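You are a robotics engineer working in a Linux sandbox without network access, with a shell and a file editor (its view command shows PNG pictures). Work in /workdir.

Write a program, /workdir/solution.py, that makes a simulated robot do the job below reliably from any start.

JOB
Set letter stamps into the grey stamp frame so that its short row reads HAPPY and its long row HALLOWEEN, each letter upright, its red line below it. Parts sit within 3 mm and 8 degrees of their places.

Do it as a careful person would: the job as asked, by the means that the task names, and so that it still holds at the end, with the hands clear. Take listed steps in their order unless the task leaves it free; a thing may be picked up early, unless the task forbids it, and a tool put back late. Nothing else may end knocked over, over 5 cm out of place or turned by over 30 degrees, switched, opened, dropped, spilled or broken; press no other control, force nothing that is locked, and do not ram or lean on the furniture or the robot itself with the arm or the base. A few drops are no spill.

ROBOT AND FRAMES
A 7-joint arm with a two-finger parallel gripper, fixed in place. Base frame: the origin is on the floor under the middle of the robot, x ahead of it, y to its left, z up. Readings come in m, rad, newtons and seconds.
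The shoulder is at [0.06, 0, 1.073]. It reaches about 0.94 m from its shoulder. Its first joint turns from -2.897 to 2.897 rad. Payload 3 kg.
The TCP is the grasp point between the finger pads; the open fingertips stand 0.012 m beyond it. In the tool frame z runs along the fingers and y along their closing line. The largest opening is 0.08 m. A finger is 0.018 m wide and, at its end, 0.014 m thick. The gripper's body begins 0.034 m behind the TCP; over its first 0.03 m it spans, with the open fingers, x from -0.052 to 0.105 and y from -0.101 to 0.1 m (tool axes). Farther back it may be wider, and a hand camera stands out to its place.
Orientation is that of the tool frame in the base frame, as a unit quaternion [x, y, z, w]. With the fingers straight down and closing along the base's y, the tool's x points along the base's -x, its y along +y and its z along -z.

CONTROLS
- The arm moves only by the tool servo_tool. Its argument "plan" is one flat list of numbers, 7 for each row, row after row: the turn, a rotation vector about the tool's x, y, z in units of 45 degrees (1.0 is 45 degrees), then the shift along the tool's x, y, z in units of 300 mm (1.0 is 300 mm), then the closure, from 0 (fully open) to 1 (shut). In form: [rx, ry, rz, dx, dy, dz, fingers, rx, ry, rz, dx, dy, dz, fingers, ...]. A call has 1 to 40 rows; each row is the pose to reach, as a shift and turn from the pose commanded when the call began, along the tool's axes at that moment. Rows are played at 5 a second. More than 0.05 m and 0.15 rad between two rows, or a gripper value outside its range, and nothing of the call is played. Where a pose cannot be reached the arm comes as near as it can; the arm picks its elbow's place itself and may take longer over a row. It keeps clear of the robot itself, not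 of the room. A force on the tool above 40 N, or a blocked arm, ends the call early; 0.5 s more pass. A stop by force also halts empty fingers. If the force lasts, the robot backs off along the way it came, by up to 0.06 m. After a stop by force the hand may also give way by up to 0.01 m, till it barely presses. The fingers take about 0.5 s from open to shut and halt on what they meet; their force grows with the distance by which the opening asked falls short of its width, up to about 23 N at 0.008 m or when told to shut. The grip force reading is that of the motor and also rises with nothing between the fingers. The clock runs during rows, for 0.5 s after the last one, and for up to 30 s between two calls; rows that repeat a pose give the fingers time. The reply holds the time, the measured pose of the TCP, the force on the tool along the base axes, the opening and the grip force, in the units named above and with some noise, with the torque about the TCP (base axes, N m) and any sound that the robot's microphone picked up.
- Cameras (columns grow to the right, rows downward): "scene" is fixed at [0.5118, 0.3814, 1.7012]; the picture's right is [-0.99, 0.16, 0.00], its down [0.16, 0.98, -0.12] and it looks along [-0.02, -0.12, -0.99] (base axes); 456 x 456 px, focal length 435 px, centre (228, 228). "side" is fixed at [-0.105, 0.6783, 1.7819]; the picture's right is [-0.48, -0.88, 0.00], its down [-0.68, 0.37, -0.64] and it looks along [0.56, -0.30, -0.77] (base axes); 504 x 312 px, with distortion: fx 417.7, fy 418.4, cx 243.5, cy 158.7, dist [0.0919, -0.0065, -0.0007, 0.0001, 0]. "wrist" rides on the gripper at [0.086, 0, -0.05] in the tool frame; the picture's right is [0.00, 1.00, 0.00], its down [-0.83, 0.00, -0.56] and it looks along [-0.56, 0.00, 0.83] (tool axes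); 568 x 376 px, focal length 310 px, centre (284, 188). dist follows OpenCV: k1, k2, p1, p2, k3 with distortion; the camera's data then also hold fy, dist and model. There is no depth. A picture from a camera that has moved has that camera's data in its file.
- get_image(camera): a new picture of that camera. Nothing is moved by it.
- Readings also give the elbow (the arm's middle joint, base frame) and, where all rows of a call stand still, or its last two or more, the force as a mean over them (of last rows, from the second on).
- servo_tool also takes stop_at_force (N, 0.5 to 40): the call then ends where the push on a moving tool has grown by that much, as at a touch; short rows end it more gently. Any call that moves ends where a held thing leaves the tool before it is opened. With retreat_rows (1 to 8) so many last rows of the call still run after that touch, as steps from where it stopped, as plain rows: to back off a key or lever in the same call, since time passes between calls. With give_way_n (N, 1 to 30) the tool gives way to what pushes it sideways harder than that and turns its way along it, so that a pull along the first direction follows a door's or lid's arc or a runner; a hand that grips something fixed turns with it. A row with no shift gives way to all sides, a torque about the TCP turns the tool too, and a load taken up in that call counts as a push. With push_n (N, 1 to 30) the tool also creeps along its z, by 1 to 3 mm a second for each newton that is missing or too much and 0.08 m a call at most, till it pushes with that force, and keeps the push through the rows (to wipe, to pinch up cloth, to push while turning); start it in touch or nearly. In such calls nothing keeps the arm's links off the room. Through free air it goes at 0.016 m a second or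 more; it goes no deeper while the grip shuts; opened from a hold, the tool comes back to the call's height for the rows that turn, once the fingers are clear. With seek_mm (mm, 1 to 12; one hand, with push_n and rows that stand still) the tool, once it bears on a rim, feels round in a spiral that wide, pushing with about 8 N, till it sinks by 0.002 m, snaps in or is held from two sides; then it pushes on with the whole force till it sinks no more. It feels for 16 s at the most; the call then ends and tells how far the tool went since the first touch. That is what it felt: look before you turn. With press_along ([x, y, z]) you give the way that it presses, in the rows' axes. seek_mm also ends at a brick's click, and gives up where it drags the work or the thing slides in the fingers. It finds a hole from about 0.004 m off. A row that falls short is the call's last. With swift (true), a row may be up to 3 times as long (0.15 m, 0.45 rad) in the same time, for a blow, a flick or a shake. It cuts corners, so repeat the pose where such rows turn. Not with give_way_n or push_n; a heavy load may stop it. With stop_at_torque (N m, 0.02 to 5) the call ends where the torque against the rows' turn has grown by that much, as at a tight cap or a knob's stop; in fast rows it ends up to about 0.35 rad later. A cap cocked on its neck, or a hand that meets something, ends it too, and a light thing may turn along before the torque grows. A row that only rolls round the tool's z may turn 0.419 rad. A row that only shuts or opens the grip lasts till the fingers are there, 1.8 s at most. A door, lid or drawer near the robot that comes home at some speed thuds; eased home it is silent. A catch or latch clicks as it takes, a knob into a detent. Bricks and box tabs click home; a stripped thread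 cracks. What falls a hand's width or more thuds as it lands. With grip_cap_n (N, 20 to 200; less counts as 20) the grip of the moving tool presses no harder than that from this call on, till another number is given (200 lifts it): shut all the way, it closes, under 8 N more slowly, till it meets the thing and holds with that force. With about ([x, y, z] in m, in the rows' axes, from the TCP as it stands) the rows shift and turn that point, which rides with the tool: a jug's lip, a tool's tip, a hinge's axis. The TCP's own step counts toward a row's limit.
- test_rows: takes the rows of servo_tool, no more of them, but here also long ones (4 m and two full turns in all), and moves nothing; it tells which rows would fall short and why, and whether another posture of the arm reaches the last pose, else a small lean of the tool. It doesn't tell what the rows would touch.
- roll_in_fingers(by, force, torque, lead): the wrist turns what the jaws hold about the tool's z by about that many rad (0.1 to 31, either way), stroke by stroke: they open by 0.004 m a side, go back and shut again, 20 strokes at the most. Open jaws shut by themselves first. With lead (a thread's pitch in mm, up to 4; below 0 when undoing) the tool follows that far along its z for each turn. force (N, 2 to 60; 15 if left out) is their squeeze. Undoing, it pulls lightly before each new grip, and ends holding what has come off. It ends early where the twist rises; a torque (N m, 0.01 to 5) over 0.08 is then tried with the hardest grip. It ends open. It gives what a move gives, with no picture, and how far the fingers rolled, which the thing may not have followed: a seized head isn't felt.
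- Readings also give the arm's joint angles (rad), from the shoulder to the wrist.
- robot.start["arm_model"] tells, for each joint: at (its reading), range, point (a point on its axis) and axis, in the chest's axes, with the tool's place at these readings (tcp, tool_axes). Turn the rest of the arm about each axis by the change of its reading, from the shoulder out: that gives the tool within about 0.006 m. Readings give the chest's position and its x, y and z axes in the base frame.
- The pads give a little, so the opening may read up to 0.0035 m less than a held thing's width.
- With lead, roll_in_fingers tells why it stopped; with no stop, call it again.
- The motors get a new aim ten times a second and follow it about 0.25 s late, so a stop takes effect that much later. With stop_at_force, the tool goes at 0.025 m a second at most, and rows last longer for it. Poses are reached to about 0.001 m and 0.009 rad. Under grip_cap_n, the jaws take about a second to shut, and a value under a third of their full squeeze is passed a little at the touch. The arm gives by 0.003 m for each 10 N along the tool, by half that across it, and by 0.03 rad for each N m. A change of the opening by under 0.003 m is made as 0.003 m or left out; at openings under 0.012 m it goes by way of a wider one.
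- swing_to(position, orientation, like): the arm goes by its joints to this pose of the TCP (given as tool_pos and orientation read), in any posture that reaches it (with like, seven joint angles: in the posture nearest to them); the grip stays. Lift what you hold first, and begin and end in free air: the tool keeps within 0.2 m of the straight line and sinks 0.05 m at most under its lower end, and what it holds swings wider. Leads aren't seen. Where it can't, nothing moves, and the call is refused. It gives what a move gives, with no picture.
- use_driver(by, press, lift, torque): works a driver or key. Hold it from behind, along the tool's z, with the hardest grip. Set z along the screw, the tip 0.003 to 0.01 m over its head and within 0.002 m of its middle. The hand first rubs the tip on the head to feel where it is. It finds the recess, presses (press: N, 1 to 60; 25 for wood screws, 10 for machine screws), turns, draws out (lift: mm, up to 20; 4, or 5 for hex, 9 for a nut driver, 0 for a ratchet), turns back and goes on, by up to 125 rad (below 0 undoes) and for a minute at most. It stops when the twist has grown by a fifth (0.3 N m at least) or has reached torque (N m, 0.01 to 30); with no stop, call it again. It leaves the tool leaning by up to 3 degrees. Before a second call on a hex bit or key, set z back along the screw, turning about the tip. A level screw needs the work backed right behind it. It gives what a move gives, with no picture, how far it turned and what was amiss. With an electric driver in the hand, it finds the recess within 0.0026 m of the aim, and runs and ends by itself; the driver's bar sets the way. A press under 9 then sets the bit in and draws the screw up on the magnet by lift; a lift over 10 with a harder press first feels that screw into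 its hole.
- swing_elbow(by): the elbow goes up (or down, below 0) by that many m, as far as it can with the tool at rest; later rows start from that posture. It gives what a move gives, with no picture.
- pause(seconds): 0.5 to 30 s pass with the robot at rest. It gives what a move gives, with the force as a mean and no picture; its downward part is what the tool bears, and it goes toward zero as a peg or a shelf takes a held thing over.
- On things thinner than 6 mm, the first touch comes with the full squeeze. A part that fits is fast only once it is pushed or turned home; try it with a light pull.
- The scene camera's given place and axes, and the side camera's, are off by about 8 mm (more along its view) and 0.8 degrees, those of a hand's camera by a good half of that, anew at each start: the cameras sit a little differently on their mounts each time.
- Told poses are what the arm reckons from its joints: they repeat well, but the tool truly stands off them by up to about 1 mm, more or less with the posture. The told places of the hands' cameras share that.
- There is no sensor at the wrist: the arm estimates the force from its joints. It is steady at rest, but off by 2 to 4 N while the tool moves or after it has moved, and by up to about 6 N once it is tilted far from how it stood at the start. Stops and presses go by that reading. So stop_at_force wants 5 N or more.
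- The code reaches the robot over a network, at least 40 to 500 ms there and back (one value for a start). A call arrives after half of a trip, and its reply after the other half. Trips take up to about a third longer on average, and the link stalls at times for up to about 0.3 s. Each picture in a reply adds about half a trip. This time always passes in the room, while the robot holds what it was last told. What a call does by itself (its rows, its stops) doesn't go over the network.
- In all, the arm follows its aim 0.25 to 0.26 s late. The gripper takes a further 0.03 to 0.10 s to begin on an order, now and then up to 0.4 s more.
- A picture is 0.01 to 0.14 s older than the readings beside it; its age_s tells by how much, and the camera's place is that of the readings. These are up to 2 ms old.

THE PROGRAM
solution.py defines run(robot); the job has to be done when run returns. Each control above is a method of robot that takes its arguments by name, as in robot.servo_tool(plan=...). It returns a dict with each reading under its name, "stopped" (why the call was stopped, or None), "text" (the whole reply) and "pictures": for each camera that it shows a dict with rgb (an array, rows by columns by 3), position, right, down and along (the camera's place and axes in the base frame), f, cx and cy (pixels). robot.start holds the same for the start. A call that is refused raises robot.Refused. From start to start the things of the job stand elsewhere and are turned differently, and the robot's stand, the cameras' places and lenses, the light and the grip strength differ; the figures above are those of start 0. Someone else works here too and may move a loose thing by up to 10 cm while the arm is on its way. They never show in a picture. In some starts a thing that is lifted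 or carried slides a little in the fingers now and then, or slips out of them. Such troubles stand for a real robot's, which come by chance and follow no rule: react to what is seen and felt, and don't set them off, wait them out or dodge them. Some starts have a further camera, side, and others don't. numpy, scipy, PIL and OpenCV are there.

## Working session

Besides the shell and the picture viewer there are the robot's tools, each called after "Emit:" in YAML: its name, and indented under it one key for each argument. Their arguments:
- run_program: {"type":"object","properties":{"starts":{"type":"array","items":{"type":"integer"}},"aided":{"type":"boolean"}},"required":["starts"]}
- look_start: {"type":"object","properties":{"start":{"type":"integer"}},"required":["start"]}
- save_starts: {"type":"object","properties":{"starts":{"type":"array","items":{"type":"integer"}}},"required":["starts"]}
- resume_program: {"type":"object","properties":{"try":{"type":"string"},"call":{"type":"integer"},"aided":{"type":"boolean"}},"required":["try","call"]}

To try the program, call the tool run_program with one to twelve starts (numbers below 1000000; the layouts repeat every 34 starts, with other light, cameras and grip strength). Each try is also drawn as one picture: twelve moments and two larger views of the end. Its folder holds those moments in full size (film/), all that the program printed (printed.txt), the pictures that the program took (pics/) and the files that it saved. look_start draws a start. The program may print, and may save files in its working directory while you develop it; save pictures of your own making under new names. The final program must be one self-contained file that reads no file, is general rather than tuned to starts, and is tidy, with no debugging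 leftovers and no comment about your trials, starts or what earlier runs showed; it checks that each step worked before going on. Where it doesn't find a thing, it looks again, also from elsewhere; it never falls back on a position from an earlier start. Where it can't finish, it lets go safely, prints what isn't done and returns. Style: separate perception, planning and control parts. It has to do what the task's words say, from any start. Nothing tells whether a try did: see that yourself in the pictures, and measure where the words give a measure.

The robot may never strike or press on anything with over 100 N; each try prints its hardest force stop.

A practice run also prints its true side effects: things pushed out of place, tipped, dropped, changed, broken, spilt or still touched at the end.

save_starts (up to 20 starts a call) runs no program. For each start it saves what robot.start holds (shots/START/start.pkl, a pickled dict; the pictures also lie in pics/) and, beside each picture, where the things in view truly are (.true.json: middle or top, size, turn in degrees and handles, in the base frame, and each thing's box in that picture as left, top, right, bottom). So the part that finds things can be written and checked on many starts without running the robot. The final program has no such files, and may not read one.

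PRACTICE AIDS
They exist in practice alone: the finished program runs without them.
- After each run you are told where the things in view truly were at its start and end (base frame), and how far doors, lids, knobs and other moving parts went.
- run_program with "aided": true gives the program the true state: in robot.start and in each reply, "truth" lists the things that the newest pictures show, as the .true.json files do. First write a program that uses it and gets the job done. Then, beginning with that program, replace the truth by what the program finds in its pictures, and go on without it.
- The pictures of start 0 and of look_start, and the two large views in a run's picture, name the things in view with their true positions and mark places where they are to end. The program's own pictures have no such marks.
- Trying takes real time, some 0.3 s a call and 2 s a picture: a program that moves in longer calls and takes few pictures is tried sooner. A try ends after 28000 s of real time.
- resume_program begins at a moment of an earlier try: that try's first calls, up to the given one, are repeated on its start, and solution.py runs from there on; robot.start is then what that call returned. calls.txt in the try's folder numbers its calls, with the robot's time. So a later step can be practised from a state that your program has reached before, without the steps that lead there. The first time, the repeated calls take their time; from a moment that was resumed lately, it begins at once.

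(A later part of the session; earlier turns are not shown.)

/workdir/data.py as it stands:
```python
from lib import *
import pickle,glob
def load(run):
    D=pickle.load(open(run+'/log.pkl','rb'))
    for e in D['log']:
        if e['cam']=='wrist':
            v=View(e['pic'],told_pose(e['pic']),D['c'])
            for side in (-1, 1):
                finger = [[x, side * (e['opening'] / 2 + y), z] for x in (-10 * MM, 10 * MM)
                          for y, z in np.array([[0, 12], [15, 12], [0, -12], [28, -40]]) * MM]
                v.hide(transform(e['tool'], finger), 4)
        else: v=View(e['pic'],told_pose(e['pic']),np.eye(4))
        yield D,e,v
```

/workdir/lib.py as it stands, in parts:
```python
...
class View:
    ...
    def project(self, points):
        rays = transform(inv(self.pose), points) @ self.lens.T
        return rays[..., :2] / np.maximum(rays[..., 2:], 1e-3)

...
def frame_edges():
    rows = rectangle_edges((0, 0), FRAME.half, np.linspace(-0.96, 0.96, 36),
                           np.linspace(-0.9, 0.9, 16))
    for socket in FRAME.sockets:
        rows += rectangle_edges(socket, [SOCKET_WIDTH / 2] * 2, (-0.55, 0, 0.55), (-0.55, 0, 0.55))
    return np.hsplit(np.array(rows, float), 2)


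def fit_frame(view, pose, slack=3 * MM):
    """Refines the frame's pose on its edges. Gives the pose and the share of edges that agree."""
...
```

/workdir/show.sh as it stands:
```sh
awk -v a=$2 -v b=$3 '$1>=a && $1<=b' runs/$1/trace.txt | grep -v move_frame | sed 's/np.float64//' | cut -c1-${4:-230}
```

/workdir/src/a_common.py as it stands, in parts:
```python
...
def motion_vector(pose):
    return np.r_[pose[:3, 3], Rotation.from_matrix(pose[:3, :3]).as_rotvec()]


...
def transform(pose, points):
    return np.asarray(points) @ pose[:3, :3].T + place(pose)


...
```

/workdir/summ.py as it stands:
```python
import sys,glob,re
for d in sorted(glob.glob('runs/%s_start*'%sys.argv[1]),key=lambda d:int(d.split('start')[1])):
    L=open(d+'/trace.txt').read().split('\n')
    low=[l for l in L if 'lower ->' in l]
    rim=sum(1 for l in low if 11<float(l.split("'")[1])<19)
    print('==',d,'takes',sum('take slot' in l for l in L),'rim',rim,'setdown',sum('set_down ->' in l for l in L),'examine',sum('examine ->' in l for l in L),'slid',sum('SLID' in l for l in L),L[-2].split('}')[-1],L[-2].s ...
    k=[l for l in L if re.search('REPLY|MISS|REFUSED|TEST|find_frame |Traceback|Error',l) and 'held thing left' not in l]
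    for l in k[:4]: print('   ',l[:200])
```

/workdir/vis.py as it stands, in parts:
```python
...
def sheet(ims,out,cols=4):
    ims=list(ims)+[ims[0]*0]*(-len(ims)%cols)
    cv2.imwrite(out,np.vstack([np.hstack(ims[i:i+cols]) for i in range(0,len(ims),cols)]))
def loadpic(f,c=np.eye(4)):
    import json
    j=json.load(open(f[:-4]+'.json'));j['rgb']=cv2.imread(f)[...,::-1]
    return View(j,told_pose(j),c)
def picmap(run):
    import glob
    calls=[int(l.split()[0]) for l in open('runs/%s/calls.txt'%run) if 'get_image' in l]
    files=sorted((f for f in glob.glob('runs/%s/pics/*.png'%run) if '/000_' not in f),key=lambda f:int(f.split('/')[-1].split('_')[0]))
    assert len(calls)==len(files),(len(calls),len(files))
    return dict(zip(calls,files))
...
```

Emit:
run_program:
  starts: [13,14,16,17,23,24,25,28]
  aided: true

```text
start 13: the program ran to its end; ended at 552 s after 287 calls; force stops 0; side effects: none; picture: runs/016_start13/film.png
truly, at the start (base frame, m): stamp frame middle [0.473, 0.428, 0.748], turned -41.0 degrees; letter h stamp middle [0.304, 0.361, 0.757], turned -45.0 degrees; letter a stamp middle [0.207, 0.453, 0.757], turned 122.0 degrees; letter p stamp middle [0.492, 0.542, 0.757], turned 115.0 degrees; letter p stamp middle [0.628, 0.187, 0.764], turned -45.0 degrees; letter y stamp middle [0.245, 0.38, 0.757], turned 87.0 degrees; letter h stamp middle [0.709, 0.378, 0.757], turned 111.0 degrees; letter a stamp middle [0.298, 0.417, 0.757], turned 87.0 degrees; letter l stamp middle [0.536, 0.675, 0.757], turned -39.0 degrees; letter l stamp middle [0.661, 0.22, 0.764], turned -45.0 degrees; letter o stamp middle [0.276, 0.593, 0.764], turned -46.0 degrees; letter w stamp middle [0.415, 0.35, 0.757],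 turned -80.0 degrees; letter e stamp middle [0.434, 0.671, 0.757], turned -7.0 degrees; letter e stamp middle [0.561, 0.579, 0.757], turned 8.0 degrees; letter n stamp middle [0.628, 0.253, 0.764], turned 135.0 degrees; letter t stamp middle [0.243, 0.56, 0.764], turned -46.0 degrees
truly, at the end (base frame, m): stamp frame middle [0.473, 0.428, 0.748], turned -41.0 degrees; letter h stamp middle [0.378, 0.484, 0.758], turned -41.0 degrees; letter a stamp middle [0.398, 0.467, 0.758], turned -41.0 degrees; letter p stamp middle [0.511, 0.432, 0.758], turned -40.0 degrees; letter p stamp middle [0.491, 0.45, 0.758], turned -41.0 degrees; letter y stamp middle [0.532, 0.414, 0.758], turned -41.0 degrees; letter h stamp middle [0.45, 0.485, 0.758], turned -41.0 degrees; letter a stamp middle [0.47, 0.467, 0.758], turned -40.0 degrees; letter l stamp middle [0.439, 0.431, 0.758], turned -41.0 degrees; letter l stamp middle [0.419, 0.449, 0.758], turned -41.0 degrees; letter o stamp middle [0.459, 0.413, 0.758], turned -41.0 degrees; letter w stamp middle [0.48, 0.395, 0.758], turned -41.0 degrees; letter e stamp middle [0.521, 0.36, 0.758], turned -41.0 degrees; letter e stamp middle [0.5, 0.378, 0.758], turned -41.0 degrees; letter n stamp middle [0.541, 0.342, 0.758], turned -40.0 degrees; letter s stamp middle [0.595, 0.22, 0.764], turned -45.0 degrees
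[287] Done: the frame reads HAPPY / HALLOWEEN.

start 14: the program ran to its end; ended at 589 s after 317 calls; force stops 0; side effects: none; picture: runs/016_start14/film.png
truly, at the start (base frame, m): stamp frame middle [0.548, 0.439, 0.748], turned -49.0 degrees; letter h stamp middle [0.352, 0.388, 0.757], turned 142.0 degrees; letter a stamp middle [0.4, 0.424, 0.757], turned -76.0 degrees; letter p stamp middle [0.382, 0.731, 0.757], turned -150.0 degrees; letter p stamp middle [0.699, 0.187, 0.764], turned -45.0 degrees; letter y stamp middle [0.457, 0.694, 0.757], turned 80.0 degrees; letter h stamp middle [0.552, 0.199, 0.757], turned 10.0 degrees; letter a stamp middle [0.533, 0.6, 0.757], turned -22.0 degrees; letter l stamp middle [0.28, 0.479, 0.757], turned 14.0 degrees; letter l stamp middle [0.732, 0.22, 0.764], turned -45.0 degrees; letter o stamp middle [0.359, 0.593, 0.764], turned -45.0 degrees; letter w stamp middle [0.742, 0.366, 0.757], turned -169.0 degrees; letter e stamp middle [0.605, 0.542, 0.757], turned 65.0 degrees; letter e stamp middle [0.55, 0.14, 0.757], turned 48.0 degrees; letter n stamp middle [0.699, 0.253, 0.764], turned 135.0 degrees; letter s stamp middle [0.665, 0.22, 0.764], turned -45.0 degrees
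truly, at the end (base frame, m): stamp frame middle [0.548, 0.439, 0.748], turned -49.0 degrees; letter h stamp middle [0.461, 0.507, 0.758], turned -48.0 degrees; letter a stamp middle [0.479, 0.487, 0.758], turned -49.0 degrees; letter p stamp middle [0.587, 0.438, 0.758], turned -48.0 degrees; letter p stamp middle [0.568, 0.458, 0.758], turned -49.0 degrees; letter y stamp middle [0.604, 0.418, 0.758], turned -49.0 degrees; letter h stamp middle [0.533, 0.498, 0.758], turned -49.0 degrees; letter a stamp middle [0.551, 0.478, 0.758], turned -48.0 degrees; letter l stamp middle [0.497, 0.466, 0.758], turned -48.0 degrees; letter l stamp middle [0.515, 0.447, 0.758], turned -48.0 degrees; letter o stamp middle [0.532, 0.426, 0.758], turned -48.0 degrees; letter w stamp middle [0.55, 0.405, 0.758], turned -48.0 degrees; letter e stamp middle [0.568, 0.385, 0.758], turned -48.0 degrees; letter e stamp middle [0.586, 0.366, 0.758], turned -48.0 degrees; letter n stamp middle [0.604, 0.345, 0.758], turned -49.0 degrees; letter s stamp middle [0.665, 0.22, 0.764], turned -45.0 degrees
[115] At letter 5 (Y) of HAPPY: the Y is not where it stood.
[216] At letter 6 (W) of HALLOWEEN: the stamp slipped out of the fingers.
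[317] Done: the frame reads HAPPY / HALLOWEEN.

start 16: the program ran to its end; ended at 468 s after 265 calls; force stops 0; side effects: none; picture: runs/016_start16/film.png
truly, at the start (base frame, m): stamp frame middle [0.521, 0.358, 0.748], turned -43.0 degrees; letter h stamp middle [0.227, 0.359, 0.757], turned 124.0 degrees; letter a stamp middle [0.516, 0.511, 0.757], turned -169.0 degrees; letter p stamp middle [0.395, 0.579, 0.757], turned -140.0 degrees; letter p stamp middle [0.663, 0.081, 0.764], turned -45.0 degrees; letter y stamp middle [0.338, 0.323, 0.757], turned -5.0 degrees; letter h stamp middle [0.765, 0.236, 0.757], turned -74.0 degrees; letter a stamp middle [0.396, 0.311, 0.757], turned 124.0 degrees; letter l stamp middle [0.477, 0.254, 0.757], turned 91.0 degrees; letter l stamp middle [0.697, 0.114, 0.764], turned -45.0 degrees; letter o stamp middle [0.324, 0.486, 0.764], turned -45.0 degrees; letter w stamp middle [0.512, 0.21, 0.757], turned -168.0 degrees; letter e stamp middle [0.281, 0.294, 0.757], turned -156.0 degrees; letter e stamp middle [0.813, 0.346, 0.757], turned -86.0 degrees; letter n stamp middle [0.663, 0.147, 0.764], turned 135.0 degrees; letter s stamp middle [0.63, 0.114, 0.764], turned -45.0 degrees
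truly, at the end (base frame, m): stamp frame middle [0.521, 0.358, 0.748], turned -43.0 degrees; letter h stamp middle [0.428, 0.417, 0.758], turned -43.0 degrees; letter a stamp middle [0.52, 0.397, 0.758], turned -44.0 degrees; letter p stamp middle [0.54, 0.379, 0.758], turned -43.0 degrees; letter p stamp middle [0.56, 0.36, 0.758], turned -43.0 degrees; letter y stamp middle [0.58, 0.342, 0.758], turned -43.0 degrees; letter h stamp middle [0.501, 0.415, 0.758], turned -43.0 degrees; letter a stamp middle [0.448, 0.399, 0.758], turned -43.0 degrees; letter l stamp middle [0.488, 0.362, 0.758], turned -43.0 degrees; letter l stamp middle [0.468, 0.38, 0.758], turned -43.0 degrees; letter o stamp middle [0.507, 0.343, 0.758], turned -43.0 degrees; letter w stamp middle [0.527, 0.325, 0.758], turned -43.0 degrees; letter e stamp middle [0.547, 0.307, 0.758], turned -43.0 degrees; letter e stamp middle [0.567, 0.288, 0.758], turned -43.0 degrees; letter n stamp middle [0.587, 0.27, 0.758], turned -43.0 degrees; letter s stamp middle [0.63, 0.114, 0.764], turned -45.0 degrees
[265] Done: the frame reads HAPPY / HALLOWEEN.

start 17: the program ran to its end; ended at 586 s after 329 calls; force stops 0; side effects: none; picture: runs/016_start17/film.png
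truly, at the start (base frame, m): stamp frame middle [0.501, 0.447, 0.748], turned -48.0 degrees; letter h stamp middle [0.478, 0.669, 0.757], turned 100.0 degrees; letter a stamp middle [0.209, 0.514, 0.757], turned -151.0 degrees; letter p stamp middle [0.44, 0.733, 0.757], turned -172.0 degrees; letter p stamp middle [0.663, 0.222, 0.764], turned -45.0 degrees; letter y stamp middle [0.543, 0.582, 0.757], turned 52.0 degrees; letter h stamp middle [0.413, 0.349, 0.757], turned 93.0 degrees; letter a stamp middle [0.673, 0.508, 0.757], turned -144.0 degrees; letter l stamp middle [0.307, 0.445, 0.757], turned -38.0 degrees; letter l stamp middle [0.697, 0.255, 0.764], turned -45.0 degrees; letter o stamp middle [0.324, 0.628, 0.764], turned -45.0 degrees; letter w stamp middle [0.432, 0.267, 0.757], turned -147.0 degrees; letter e stamp middle [0.388, 0.411, 0.757], turned 29.0 degrees; letter e stamp middle [0.548, 0.233, 0.757], turned -169.0 degrees; letter n stamp middle [0.663, 0.288, 0.764], turned 135.0 degrees; letter s stamp middle [0.63, 0.255, 0.764], turned -45.0 degrees
truly, at the end (base frame, m): stamp frame middle [0.499, 0.447, 0.748], turned -48.0 degrees; letter h stamp middle [0.412, 0.513, 0.758], turned -47.0 degrees; letter a stamp middle [0.502, 0.486, 0.758], turned -47.0 degrees; letter p stamp middle [0.538, 0.446, 0.758], turned -47.0 degrees; letter p stamp middle [0.52, 0.466, 0.758], turned -47.0 degrees; letter y stamp middle [0.556, 0.426, 0.758], turned -47.0 degrees; letter h stamp middle [0.484, 0.506, 0.758], turned -48.0 degrees; letter a stamp middle [0.429, 0.493, 0.758], turned -47.0 degrees; letter l stamp middle [0.448, 0.474, 0.758], turned -47.0 degrees; letter l stamp middle [0.466, 0.453, 0.758], turned -47.0 degrees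; letter o stamp middle [0.485, 0.433, 0.758], turned -47.0 degrees; letter w stamp middle [0.502, 0.414, 0.758], turned -47.0 degrees; letter e stamp middle [0.521, 0.393, 0.758], turned -47.0 degrees; letter e stamp middle [0.539, 0.374, 0.758], turned -47.0 degrees; letter n stamp middle [0.557, 0.354, 0.758], turned -47.0 degrees; letter s stamp middle [0.63, 0.255, 0.764], turned -45.0 degrees
[71] At letter 2 (A) of HAPPY: the A is not where it stood.
[329] Done: the frame reads HAPPY / HALLOWEEN.

start 23: the program ran to its end; ended at 1435 s after 900 calls; force stops 0; side effects: letter p1 is still touched; picture: runs/016_start23/film.png
truly, at the start (base frame, m): stamp frame middle [0.442, 0.426, 0.748], turned -44.0 degrees; letter h stamp middle [0.568, 0.463, 0.757], turned -55.0 degrees; letter a stamp middle [0.341, 0.672, 0.757], turned 74.0 degrees; letter p stamp middle [0.194, 0.445, 0.757], turned 85.0 degrees; letter p stamp middle [0.593, 0.151, 0.764], turned -45.0 degrees; letter y stamp middle [0.157, 0.416, 0.757], turned -4.0 degrees; letter h stamp middle [0.66, 0.309, 0.757], turned 12.0 degrees; letter a stamp middle [0.37, 0.274, 0.757], turned -173.0 degrees; letter l stamp middle [0.38, 0.345, 0.757], turned -53.0 degrees; letter l stamp middle [0.626, 0.185, 0.764], turned -45.0 degrees; letter o stamp middle [0.253, 0.557, 0.764], turned -45.0 degrees; letter w stamp middle [0.421, 0.2, 0.757], turned -179.0 degrees; letter e stamp middle [0.242, 0.382, 0.757], turned 60.0 degrees; letter e stamp middle [0.453, 0.262, 0.757], turned 127.0 degrees; letter n stamp middle [0.593, 0.218, 0.764], turned 135.0 degrees; letter t stamp middle [0.22, 0.524, 0.764], turned -45.0 degrees
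truly, at the end (base frame, m): stamp frame middle [0.442, 0.426, 0.748], turned -44.0 degrees; letter h stamp middle [0.422, 0.484, 0.758], turned -44.0 degrees; letter a stamp middle [0.37, 0.468, 0.758], turned -43.0 degrees; letter p stamp middle [0.441, 0.395, 0.893], turned -96.0 degrees; letter p stamp middle [0.481, 0.428, 0.758], turned -44.0 degrees; letter y stamp middle [0.501, 0.409, 0.758], turned -44.0 degrees; letter h stamp middle [0.35, 0.487, 0.758], turned -44.0 degrees; letter a stamp middle [0.442, 0.465, 0.758], turned -44.0 degrees; letter l stamp middle [0.39, 0.449, 0.758], turned -45.0 degrees; letter l stamp middle [0.409, 0.431, 0.758], turned -44.0 degrees; letter o stamp middle [0.428, 0.412, 0.758], turned -44.0 degrees; letter w stamp middle [0.448, 0.394, 0.758], turned -43.0 degrees; letter e stamp middle [0.467, 0.375, 0.758], turned -45.0 degrees; letter e stamp middle [0.487, 0.357, 0.758], turned -43.0 degrees; letter n stamp middle [0.627, 0.418, 0.757], turned -54.0 degrees; letter s stamp middle [0.559, 0.185, 0.764], turned -45.0 degrees
[457] At letter 3 (P) of HAPPY: the frame is not where it was.

start 24: the program ran to its end; ended at 567 s after 280 calls; force stops 0; side effects: none; picture: runs/016_start24/film.png
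truly, at the start (base frame, m): stamp frame middle [0.483, 0.522, 0.748], turned -36.0 degrees; letter h stamp middle [0.248, 0.547, 0.757], turned 27.0 degrees; letter a stamp middle [0.437, 0.416, 0.757], turned -90.0 degrees; letter p stamp middle [0.199, 0.518, 0.757], turned -157.0 degrees; letter p stamp middle [0.628, 0.257, 0.764], turned -45.0 degrees; letter y stamp middle [0.349, 0.417, 0.757], turned -172.0 degrees; letter h stamp middle [0.546, 0.241, 0.757], turned -16.0 degrees; letter a stamp middle [0.665, 0.501, 0.757], turned 144.0 degrees; letter l stamp middle [0.544, 0.67, 0.757], turned -90.0 degrees; letter l stamp middle [0.661, 0.291, 0.764], turned -45.0 degrees; letter o stamp middle [0.288, 0.663, 0.764], turned -45.0 degrees; letter w stamp middle [0.417, 0.317, 0.757], turned 144.0 degrees; letter e stamp middle [0.143, 0.557, 0.757], turned -152.0 degrees; letter e stamp middle [0.317, 0.495, 0.757], turned 98.0 degrees; letter n stamp middle [0.628, 0.324, 0.764], turned 135.0 degrees; letter s stamp middle [0.595, 0.291, 0.764], turned -45.0 degrees
truly, at the end (base frame, m): stamp frame middle [0.483, 0.522, 0.748], turned -36.0 degrees; letter h stamp middle [0.384, 0.57, 0.758], turned -36.0 degrees; letter a stamp middle [0.405, 0.554, 0.758], turned -36.0 degrees; letter p stamp middle [0.5, 0.545, 0.758], turned -36.0 degrees; letter p stamp middle [0.521, 0.529, 0.758], turned -36.0 degrees; letter y stamp middle [0.543, 0.513, 0.758], turned -37.0 degrees; letter h stamp middle [0.456, 0.577, 0.758], turned -36.0 degrees; letter a stamp middle [0.477, 0.561, 0.758], turned -36.0 degrees; letter l stamp middle [0.449, 0.522, 0.758], turned -36.0 degrees; letter l stamp middle [0.427, 0.538, 0.758], turned -36.0 degrees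; letter o stamp middle [0.471, 0.506, 0.758], turned -36.0 degrees; letter w stamp middle [0.493, 0.49, 0.758], turned -36.0 degrees; letter e stamp middle [0.515, 0.474, 0.758], turned -37.0 degrees; letter e stamp middle [0.537, 0.458, 0.758], turned -36.0 degrees; letter n stamp middle [0.559, 0.442, 0.758], turned -36.0 degrees; letter s stamp middle [0.595, 0.291, 0.764], turned -45.0 degrees
[201] At letter 7 (E) of HALLOWEEN: the stamp slipped out of the fingers.
[280] Done: the frame reads HAPPY / HALLOWEEN.

start 25: the program ran to its end; ended at 497 s after 253 calls; force stops 0; side effects: none; picture: runs/016_start25/film.png
truly, at the start (base frame, m): stamp frame middle [0.55, 0.43, 0.748], turned -44.0 degrees; letter h stamp middle [0.417, 0.362, 0.757], turned -155.0 degrees; letter a stamp middle [0.399, 0.46, 0.757], turned -89.0 degrees; letter p stamp middle [0.539, 0.585, 0.757], turned 16.0 degrees; letter p stamp middle [0.699, 0.187, 0.764], turned -45.0 degrees; letter y stamp middle [0.345, 0.348, 0.757], turned -60.0 degrees; letter h stamp middle [0.382, 0.323, 0.757], turned -131.0 degrees; letter a stamp middle [0.471, 0.343, 0.757], turned 24.0 degrees; letter l stamp middle [0.492, 0.704, 0.757], turned 42.0 degrees; letter l stamp middle [0.732, 0.22, 0.764], turned -45.0 degrees; letter o stamp middle [0.363, 0.593, 0.764], turned -53.0 degrees; letter w stamp middle [0.698, 0.415, 0.757], turned -11.0 degrees; letter e stamp middle [0.588, 0.641, 0.757], turned 77.0 degrees; letter e stamp middle [0.619, 0.093, 0.757], turned 80.0 degrees; letter n stamp middle [0.699, 0.253, 0.764], turned 135.0 degrees; letter s stamp middle [0.665, 0.22, 0.764], turned -45.0 degrees
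truly, at the end (base frame, m): stamp frame middle [0.55, 0.43, 0.748], turned -44.0 degrees; letter h stamp middle [0.53, 0.488, 0.758], turned -44.0 degrees; letter a stamp middle [0.478, 0.472, 0.758], turned -44.0 degrees; letter p stamp middle [0.569, 0.451, 0.758], turned -44.0 degrees; letter p stamp middle [0.589, 0.431, 0.758], turned -43.0 degrees; letter y stamp middle [0.608, 0.413, 0.758], turned -43.0 degrees; letter h stamp middle [0.459, 0.491, 0.758], turned -43.0 degrees; letter a stamp middle [0.551, 0.469, 0.758], turned -44.0 degrees; letter l stamp middle [0.497, 0.454, 0.758], turned -44.0 degrees; letter l stamp middle [0.517, 0.435, 0.758], turned -44.0 degrees; letter o stamp middle [0.537, 0.416, 0.758], turned -44.0 degrees; letter w stamp middle [0.555, 0.397, 0.758], turned -44.0 degrees; letter e stamp middle [0.595, 0.36, 0.758], turned -44.0 degrees; letter e stamp middle [0.575, 0.378, 0.758], turned -44.0 degrees; letter n stamp middle [0.613, 0.341, 0.758], turned -44.0 degrees; letter s stamp middle [0.665, 0.22, 0.764], turned -45.0 degrees
[57] At letter 2 (A) of HAPPY: the A is not where it stood.
[253] Done: the frame reads HAPPY / HALLOWEEN.

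start 28: the program ran to its end; ended at 626 s after 305 calls; force stops 0; side effects: none; picture: runs/016_start28/film.png
truly, at the start (base frame, m): stamp frame middle [0.377, 0.471, 0.748], turned -40.0 degrees; letter h stamp middle [0.451, 0.532, 0.757], turned 29.0 degrees; letter a stamp middle [0.332, 0.381, 0.757], turned -78.0 degrees; letter p stamp middle [0.408, 0.602, 0.757], turned -167.0 degrees; letter p stamp middle [0.528, 0.218, 0.764], turned -44.0 degrees; letter y stamp middle [0.053, 0.543, 0.757], turned 44.0 degrees; letter h stamp middle [0.544, 0.12, 0.757], turned -170.0 degrees; letter a stamp middle [0.281, 0.4, 0.757], turned 65.0 degrees; letter l stamp middle [0.343, 0.737, 0.757], turned 42.0 degrees; letter l stamp middle [0.561, 0.252, 0.764], turned -44.0 degrees; letter o stamp middle [0.182, 0.628, 0.764], turned -45.0 degrees; letter w stamp middle [0.438, 0.211, 0.757], turned -150.0 degrees; letter e stamp middle [0.273, 0.772, 0.757], turned 104.0 degrees; letter e stamp middle [0.481, 0.501, 0.757], turned 5.0 degrees; letter n stamp middle [0.527, 0.284, 0.764], turned 136.0 degrees; letter t stamp middle [0.149, 0.595, 0.764], turned -45.0 degrees
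truly, at the end (base frame, m): stamp frame middle [0.377, 0.471, 0.748], turned -40.0 degrees; letter h stamp middle [0.281, 0.526, 0.758], turned -41.0 degrees; letter a stamp middle [0.374, 0.511, 0.758], turned -40.0 degrees; letter p stamp middle [0.394, 0.493, 0.758], turned -41.0 degrees; letter p stamp middle [0.415, 0.476, 0.758], turned -41.0 degrees; letter y stamp middle [0.436, 0.458, 0.758], turned -40.0 degrees; letter h stamp middle [0.353, 0.528, 0.758], turned -41.0 degrees; letter a stamp middle [0.302, 0.508, 0.758], turned -40.0 degrees; letter l stamp middle [0.343, 0.474, 0.758], turned -40.0 degrees; letter l stamp middle [0.322, 0.491, 0.758], turned -40.0 degrees; letter o stamp middle [0.364, 0.456, 0.758], turned -40.0 degrees; letter w stamp middle [0.385, 0.439, 0.758], turned -40.0 degrees; letter e stamp middle [0.426, 0.404, 0.758], turned -40.0 degrees; letter e stamp middle [0.405, 0.421, 0.758], turned -40.0 degrees; letter n stamp middle [0.447, 0.386, 0.758], turned -40.0 degrees; letter s stamp middle [0.495, 0.25, 0.764], turned -44.0 degrees
[161] At letter 3 (L) of HALLOWEEN: the L is not where it stood.
[305] Done: the frame reads HAPPY / HALLOWEEN.
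```

```bash
cd /workdir && python3 summ.py 016; grep -n "take slot\|insert ->\|set_down ->\|PRINT\|find_frame" runs/016_start23/trace.txt | cut -c1-130 | head -70
```

```text
== runs/016_start13 takes 16 rim 2 setdown 2 examine 1 slid 3  cpu 50 real 434 287 552s
== runs/016_start14 takes 19 rim 0 setdown 3 examine 3 slid 1  cpu 70 real 493 317 589s
== runs/016_start16 takes 15 rim 0 setdown 1 examine 0 slid 0  cpu 45 real 389 265 468s
== runs/016_start17 takes 18 rim 1 setdown 3 examine 1 slid 0  cpu 61 real 473 329 586s
== runs/016_start23 takes 22 rim 3 setdown 7 examine 0 slid 0  cpu 148 real 1163 900 1435s
    263 471s find_frame 
    281 496s find_frame 
    291 512s find_frame 
    301 527s find_frame 
== runs/016_start24 takes 16 rim 2 setdown 1 examine 1 slid 0  cpu 48 real 457 280 566s
== runs/016_start25 takes 15 rim 0 setdown 0 examine 1 slid 0  cpu 43 real 416 253 497s
== runs/016_start28 takes 18 rim 0 setdown 3 examine 2 slid 0  cpu 57 real 499 305 626s
4:44 82s take slot 0 H r0.687 tw82 ln-0 z0.7721 sp111 op30 cost 0.00 [-0.0, 0.0, 6.0] p-0.0
14:59 111s   insert -> True
17:61 112s take slot 1 A r0.412 tw-35 ln-0 z0.7721 sp380 op30 cost 0.00 [0.0, 0.0, 6.0] p-0.0
24:73 136s   insert -> True
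27:75 137s take slot 2 P r0.464 tw191 ln-0 z0.7721 sp329 op30 cost 0.00 [0.0, 0.0, 6.0] p-0.0
34:89 169s   insert -> True
37:91 171s take slot 3 P r0.554 tw119 ln-0 z0.7791 sp244 op30 cost 0.30 [-0.0, 0.0, 6.0] p-0.0
44:103 192s   insert -> True
47:105 193s take slot 4 Y r0.427 tw99 ln-0 z0.7721 sp366 op30 cost 0.00 [0.0, 0.0, 6.0] p-0.0
54:117 214s   insert -> True
57:119 216s take slot 5 H r0.675 tw164 ln-0 z0.7721 sp123 op30 cost 0.00 [0.0, 0.0, 6.0] p-0.0
64:131 236s   insert -> True
67:133 238s take slot 6 A r0.727 tw187 ln-0 z0.7721 sp71 op30 cost 0.00 [0.0, 0.0, 6.0] p-0.0
74:145 262s   insert -> True
77:147 263s take slot 7 L r0.470 tw79 ln-0 z0.7721 sp324 op30 cost 0.00 [0.0, 0.0, 6.0] p-0.0
87:162 288s   insert -> True
90:164 289s take slot 8 L r0.595 tw117 ln-0 z0.7791 sp203 op30 cost 0.30 [-0.0, 0.0, 6.0] p-0.0
97:176 310s   insert -> True
100:178 311s take slot 9 O r0.589 tw64 ln-0 z0.7791 sp209 op30 cost 0.30 [0.0, 0.0, 6.0] p-0.0
107:190 331s   insert -> True
110:192 332s take slot 10 W r0.413 tw-28 ln-0 z0.7721 sp379 op30 cost 0.00 [-0.0, 0.0, 6.0] p-0.0
120:209 368s   insert -> True
123:211 369s take slot 11 E r0.423 tw175 ln-0 z0.7721 sp370 op30 cost 0.00 [0.0, 0.0, 6.0] p-0.0
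130:225 399s   insert -> True
133:227 400s take slot 12 E r0.472 tw-87 ln-0 z0.7721 sp322 op30 cost 0.00 [0.0, 0.0, 6.0] p-0.0
140:241 432s   insert -> True
143:243 434s take slot 13 N r0.575 tw-67 ln-0 z0.7811 sp223 op30 cost 0.23 [-0.0, 0.0, 8.0] p-0.0
150:255 461s   insert -> True
155:263 471s find_frame 
159:271 483s take slot 2 P r0.601 tw88 ln-0 z0.7752 sp197 op30 cost 0.20 [0.0, 0.0, 8.0] p-0.0
164:281 496s find_frame 
168:291 512s find_frame 
172:301 527s find_frame 
176:311 542s find_frame 
180:321 557s find_frame 
184:331 572s find_frame 
188:341 587s find_frame 
192:351 603s find_frame 
195:359 614s   insert -> False
198:364 625s   set_down -> r0.697 tw0 ln-0 z0.7747 sp101
200:367 628s take slot 2 N r0.559 tw-81 ln-0 z0.7753 sp238 op30 cost 1.40 [-0.0, 0.0, 8.0] p-0.0
206:380 650s   set_down -> r0.703 tw-90 ln-0 z0.7742 sp96
208:383 653s take slot 2 P r0.698 tw-1 ln-0 z0.7721 sp101 op30 cost 0.00 [0.0, 0.0, 6.0] p-0.0
213:393 669s find_frame 
217:403 684s find_frame 
221:413 699s find_frame 
225:423 714s find_frame 
229:433 730s find_frame 
233:443 745s find_frame 
237:453 760s find_frame 
238:457 766s PRINT At letter 3 (P) of HAPPY: the frame is not where it was.
241:462 776s   set_down -> r0.696 tw90 ln0 z0.7732 sp102
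243:465 780s take slot 2 P r0.696 tw89 ln-0 z0.7721 sp103 op30 cost 0.00 [-0.0, 0.0, 6.0] p-0.0
248:475 792s find_frame 
252:485 807s find_frame 
256:495 822s find_frame 
260:505 838s find_frame 
264:515 853s find_frame 
268:527 872s find_frame 
272:537 887s find_frame 
276:547 903s find_frame 
279:555 915s   insert -> False
282:560 924s   set_down -> r0.697 tw-0 ln0 z0.7728 sp102
284:563 928s take slot 2 P r0.697 tw-1 ln-0 z0.7721 sp101 op30 cost 0.00 [-0.0, 0.0, 6.0] p-0.0
289:573 940s find_frame 
293:583 956s find_frame 
297:593 971s find_frame 
301:603 986s find_frame 
305:613 1002s find_frame 
309:623 1017s find_frame 
```

View /workdir/runs/016_start23/film.png

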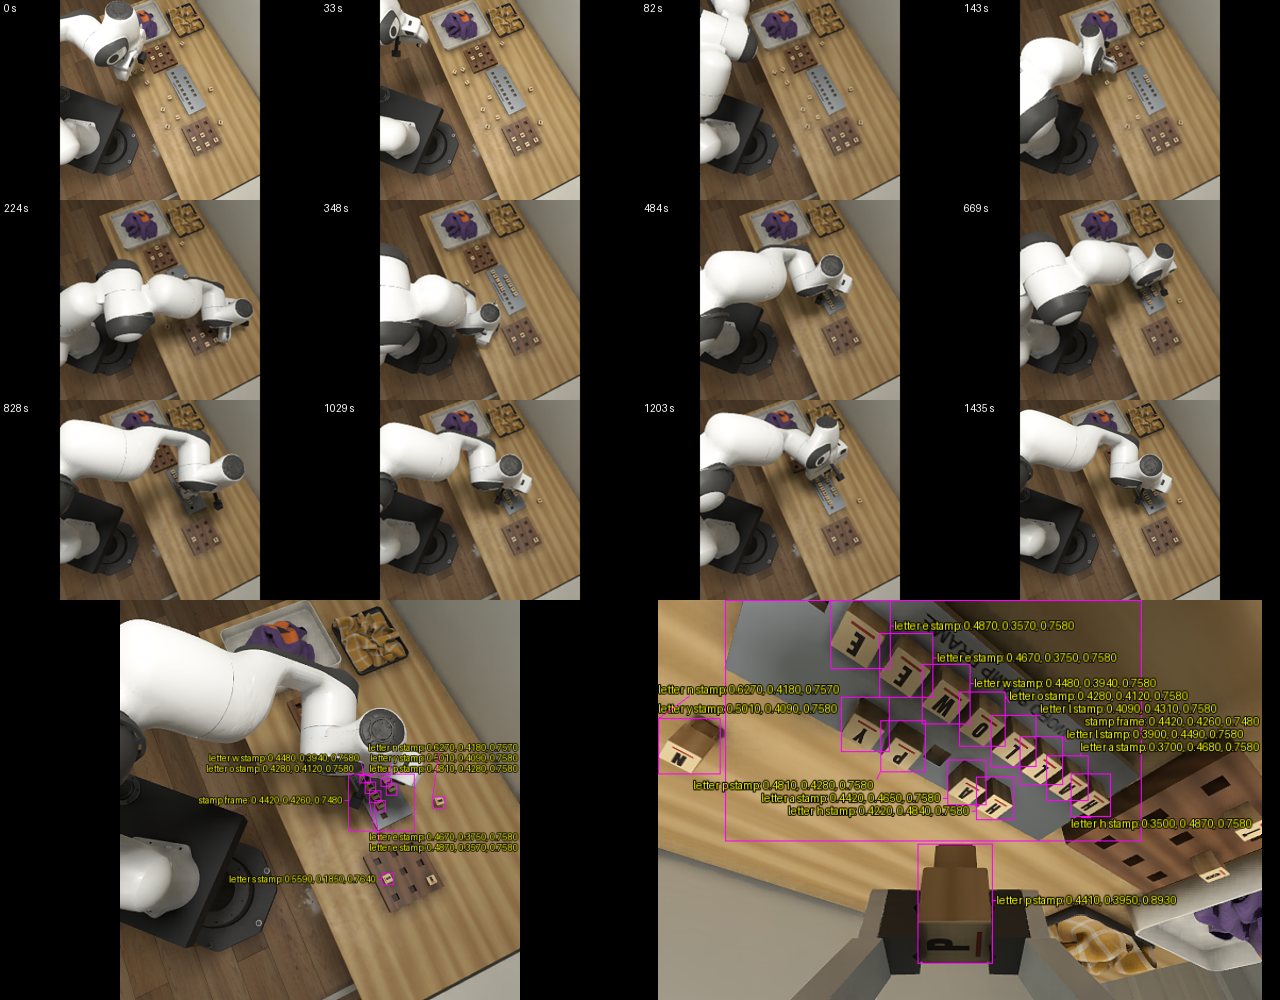

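```bash
cd /workdir && sh show.sh 016_start23 241 305 200; grep -n "move_frame" runs/016_start23/trace.txt | head -40 | cut -c1-100; cat vis.py
```

```text
241 432s   insert -> True
243 434s   confirm -> [('E', [-0.3, 0.4, -0.4, 0.0, 0.0, 0.2])]
243 434s take slot 13 N r0.575 tw-67 ln-0 z0.7811 sp223 op30 cost 0.23 [-0.0, 0.0, 8.0] p-0.0
249 446s   lower -> ('0.1', False, [0.3, -0.3, -0.2], 'foot off', [-0.4, 0.2])
251 447s   __init__ -> ('[0.2, 0.0, 6.1] p0.3', '[0.2, 0.3, 5.7] p0.2', '')
251 447s   take -> ('open', 0.0194, '[0.2, 0.3, 5.7] p0.2', [592.4, 217.1, 773.5], (134.9), [('n', [0.593, 0.218, 0.765], 134.0, 0)])
253 454s   measure -> (['[0.0, 0.0, 0.0] 0.27', '[0.0, 0.0, 0.0] 0.27', '[-0.1, 0.1, 0.0] 0.27'], '[0.2, 0.3, 5.7] p0.2', '', [([-0.6, -0.8, 15.2], 0)], '')
254 459s   lower -> ('2.2', True, [0.0, -0.4, -0.5], 'foot off', [0.2, -0.3])
255 461s   insert -> True
257 462s   confirm -> [('N', [-0.6, 0.0, -0.3, 0.0, 0.0, -6.7])]
263 471s find_frame 
271 483s   check_frame -> [2, 3, 4, 9, 10, 11, 12, 13]
271 483s take slot 2 P r0.601 tw88 ln-0 z0.7752 sp197 op30 cost 0.20 [0.0, 0.0, 8.0] p-0.0
277 493s   lower -> ('0.2', False, [-0.9, -0.2, -0.7], 'foot off', [-0.3, -0.2])
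279 494s   __init__ -> ('[0.1, 0.0, 8.2] p-0.2', '[0.4, 0.2, 7.8] p-0.2', '')
279 494s   take -> ('open', 0.0194, '[0.4, 0.2, 7.8] p-0.2', [461.9, 445.8, 767.8], (-44.5), [('p', [0.461, 0.447, 0.759], -44.0, 1), ('p', [0.481, 0.428, 0.758], -44.0, 0), ('a', [0.442, 0.465, 0.758
281 496s   measure -> (['[0.0, 0.0, 0.0] 0.43', '[0.0, -0.1, -0.0] 0.43', '[-2.6, 1.6, -0.9] 0.40'], '[0.4, 0.2, 7.8] p-0.2', '', [([-1.6, 0.0, 17.4], 1)], '')
281 496s find_frame 
291 512s   measure -> (['[0.0, 0.0, 0.0] 0.45', '[0.0, -0.1, -0.0] 0.45', '[-2.8, 1.6, -0.9] 0.41'], '[0.4, 0.2, 7.8] p-0.2', '', [([-0.8, 0.2, 17.3], 1)], '')
291 512s find_frame 
301 527s   measure -> (['[0.0, 0.0, 0.0] 0.45', '[0.0, -0.1, -0.0] 0.45', '[-3.2, 1.8, -1.2] 0.41'], '[0.4, 0.2, 7.8] p-0.2', '', [([-1.5, 0.3, 17.6], 1)], '')
301 527s find_frame 
9:54 97s move_frame ([-0.2, -0.4, 0.1, -0.3], 'share 0.88')
12:57 104s move_frame ([0.1, 0.1, -0.1, 0.8], 'share 0.88')
15:61 112s move_frame ([-0.1, -0.1, 0.2, -0.8], 'share 0.89')
22:71 129s move_frame ([-0.0, 0.0, -0.1, -1.7], 'share 0.81')
25:75 137s move_frame ([0.5, 0.0, 0.2, 0.8], 'share 0.94')
32:87 162s move_frame ([-0.6, 0.0, -0.3, 0.6], 'share 0.82')
35:91 171s move_frame ([-0.0, -0.0, -0.1, -1.6], 'share 0.89')
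42:101 184s move_frame ([-0.3, 0.3, -0.1, 1.4], 'share 0.85')
45:105 193s move_frame ([0.3, -0.6, -0.2, 0.3], 'share 0.93')
52:115 207s move_frame ([-0.1, 0.6, 0.2, 1.0], 'share 0.83')
55:119 216s move_frame ([-0.4, 0.0, 0.2, -2.1], 'share 0.91')
62:129 229s move_frame ([0.3, -0.3, -0.5, 3.9], 'share 0.82')
65:133 238s move_frame ([0.3, -0.2, 0.1, -1.0], 'share 0.78')
72:143 255s move_frame ([-0.3, -0.1, 0.2, -0.5], 'share 0.71')
75:147 263s move_frame ([0.1, 0.0, -0.2, 0.5], 'share 0.74')
82:157 274s move_frame ([-0.2, 0.3, 0.2, -1.4], 'share 0.83')
85:160 281s move_frame ([0.2, 0.1, 0.1, 2.3], 'share 0.72')
88:164 289s move_frame ([0.2, -0.0, -0.2, -0.9], 'share 0.88')
95:174 303s move_frame ([-0.5, -0.1, -0.1, 0.5], 'share 0.67')
98:178 311s move_frame ([0.7, 0.1, 0.5, -2.5], 'share 0.64')
105:188 324s move_frame ([-1.0, 0.1, -0.6, 4.4], 'share 0.67')
108:192 332s move_frame ([0.5, 0.1, 0.2, -3.7], 'share 0.60')
115:204 355s move_frame ([0.2, 0.0, 0.2, -0.2], 'share 0.83')
118:207 361s move_frame ([-0.1, -0.1, 0.0, 1.7], 'share 0.83')
121:211 369s move_frame ([0.5, 0.3, -0.2, -2.0], 'share 0.88')
128:223 392s move_frame ([-0.6, -0.5, 0.1, 4.2], 'share 0.80')
131:227 400s move_frame ([0.0, 0.3, 0.3, -3.5], 'share 0.88')
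138:239 426s move_frame ([0.3, 0.2, 0.1, -0.4], 'share 0.87')
141:243 434s move_frame ([-0.0, 0.3, -0.4, -3.8], 'share 0.94')
148:253 454s move_frame ([-0.0, -0.0, 0.3, 2.7], 'share 0.96')
151:257 462s move_frame ([-0.6, -0.2, -0.3, 0.1], 'share 1.00')
153:259 465s move_frame ([0.5, -0.7, -0.2, -0.2], 'share 1.00')
154:261 468s move_frame ([-4.0, 0.4, -0.0, 2.0], 'share 0.67')
156:267 476s move_frame ([3.7, 0.1, -0.7, -2.1], 'share 0.22')
157:271 483s move_frame ([0.6, -0.2, 0.9, -0.6], 'share 0.36')
165:285 502s move_frame ([-1.6, -0.2, -0.7, 0.3], 'share 0.51')
166:289 508s move_frame ([1.5, -0.1, 0.6, 1.6], 'share 0.36')
169:295 517s move_frame ([0.5, 0.1, 0.4, 0.4], 'share 0.46')
170:299 524s move_frame ([-0.9, -0.2, -0.0, -0.1], 'share 0.37')
173:305 532s move_frame ([-1.1, 0.4, -0.2, -2.9], 'share 0.49')
from data import *
def crop(v,pose,r=55,s=4,others=()):
    c=v.project(transform(pose,[0,0,-.007])).round()
    M=np.array([[s,0,-(c[0]-r)*s],[0,s,-(c[1]-r)*s]],float)
    im=cv2.warpAffine(v.rgb,M,(2*r*s,2*r*s),flags=cv2.INTER_CUBIC)
    im=np.clip(im/np.percentile(im,97)*240,0,255).astype(np.uint8)
    for p,col in [(o,(255,0,0)) for o in others]+[(pose,(0,255,0))]:
        for q in v.project(transform(p,visible_edges(v,p)[0])):
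            cv2.circle(im,tuple(((q-c+r)*s).round().astype(int).tolist()),1,col,-1)
    return im[...,::-1]
def sheet(ims,out,cols=4):
    ims=list(ims)+[ims[0]*0]*(-len(ims)%cols)
    cv2.imwrite(out,np.vstack([np.hstack(ims[i:i+cols]) for i in range(0,len(ims),cols)]))
def loadpic(f,c=np.eye(4)):
    import json
    j=json.load(open(f[:-4]+'.json'));j['rgb']=cv2.imread(f)[...,::-1]
    return View(j,told_pose(j),c)
def picmap(run):
    import glob
    calls=[int(l.split()[0]) for l in open('runs/%s/calls.txt'%run) if 'get_image' in l]
    files=sorted((f for f in glob.glob('runs/%s/pics/*.png'%run) if '/000_' not in f),key=lambda f:int(f.split('/')[-1].split('_')[0]))
    assert len(calls)==len(files),(len(calls),len(files))
    return dict(zip(calls,files))
def holdview(d):
    v=View.__new__(View); v.rgb=d['rgb'].astype(np.float32); v.told=d['told']; v.correction=d['c']; v.lens=d['lens']
    v.clear=np.zeros(v.rgb.shape[:2],np.float32); v.clear[2:-2,2:-2]=1; return v
def holdpairs(run):
    for f in sorted(glob.glob('runs/%s/hold_*.pkl'%run)):
        d=pickle.load(open(f,'rb')); d['n']=int(f[-7:-4])
        if d['kind']=='ref': ref=d;k=0
        else: yield ref,d,k; k+=1
```

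```bash
cd /workdir && cat > t14.py <<'E'
from vis import *
import sys
run='016_start23'; pm=picmap(run); c=np.load('runs/%s/corr.npy'%run)
d=pickle.load(open('runs/%s/hold_253.pkl'%run,'rb')); F=d['frame']
ims=[]
for n in (259,261,263,267,271,281):
    v=loadpic(pm[n],c); im=cv2.resize(v.rgb.astype(np.uint8),None,fx=1.25,fy=1.25)
    p,s=fit_frame(v,F); print(n,s,np.round(motion_vector(inv(F)@p)*1000,1))
    for q in v.project(transform(F,frame_edges()[0][:104])): cv2.circle(im,tuple(((q+.5)*1.25).astype(int).tolist()),1,(0,255,0),-1)
    ims.append(im[...,::-1])
sheet(ims,'v/f23.png',2)
E
python3 t14.py
```

```text
259 0.5208333333333334 [-0.2 -2.  -0.5  0.   0.   5.6]
261 0.36363636363636365 [-1.3 -1.7 -0.4  0.   0.   6.8]
263 0.35 [-0.6 -1.2  0.2  0.   0.   4.8]
267 0.5212765957446809 [-0.8 -1.8  0.2  0.   0.   3.2]
271 0.33663366336633666 [-0.2 -1.7 -0.   0.   0.   3.7]
281 0.23076923076923078 [-1.  -1.8  0.3  0.   0.   4.3]
```

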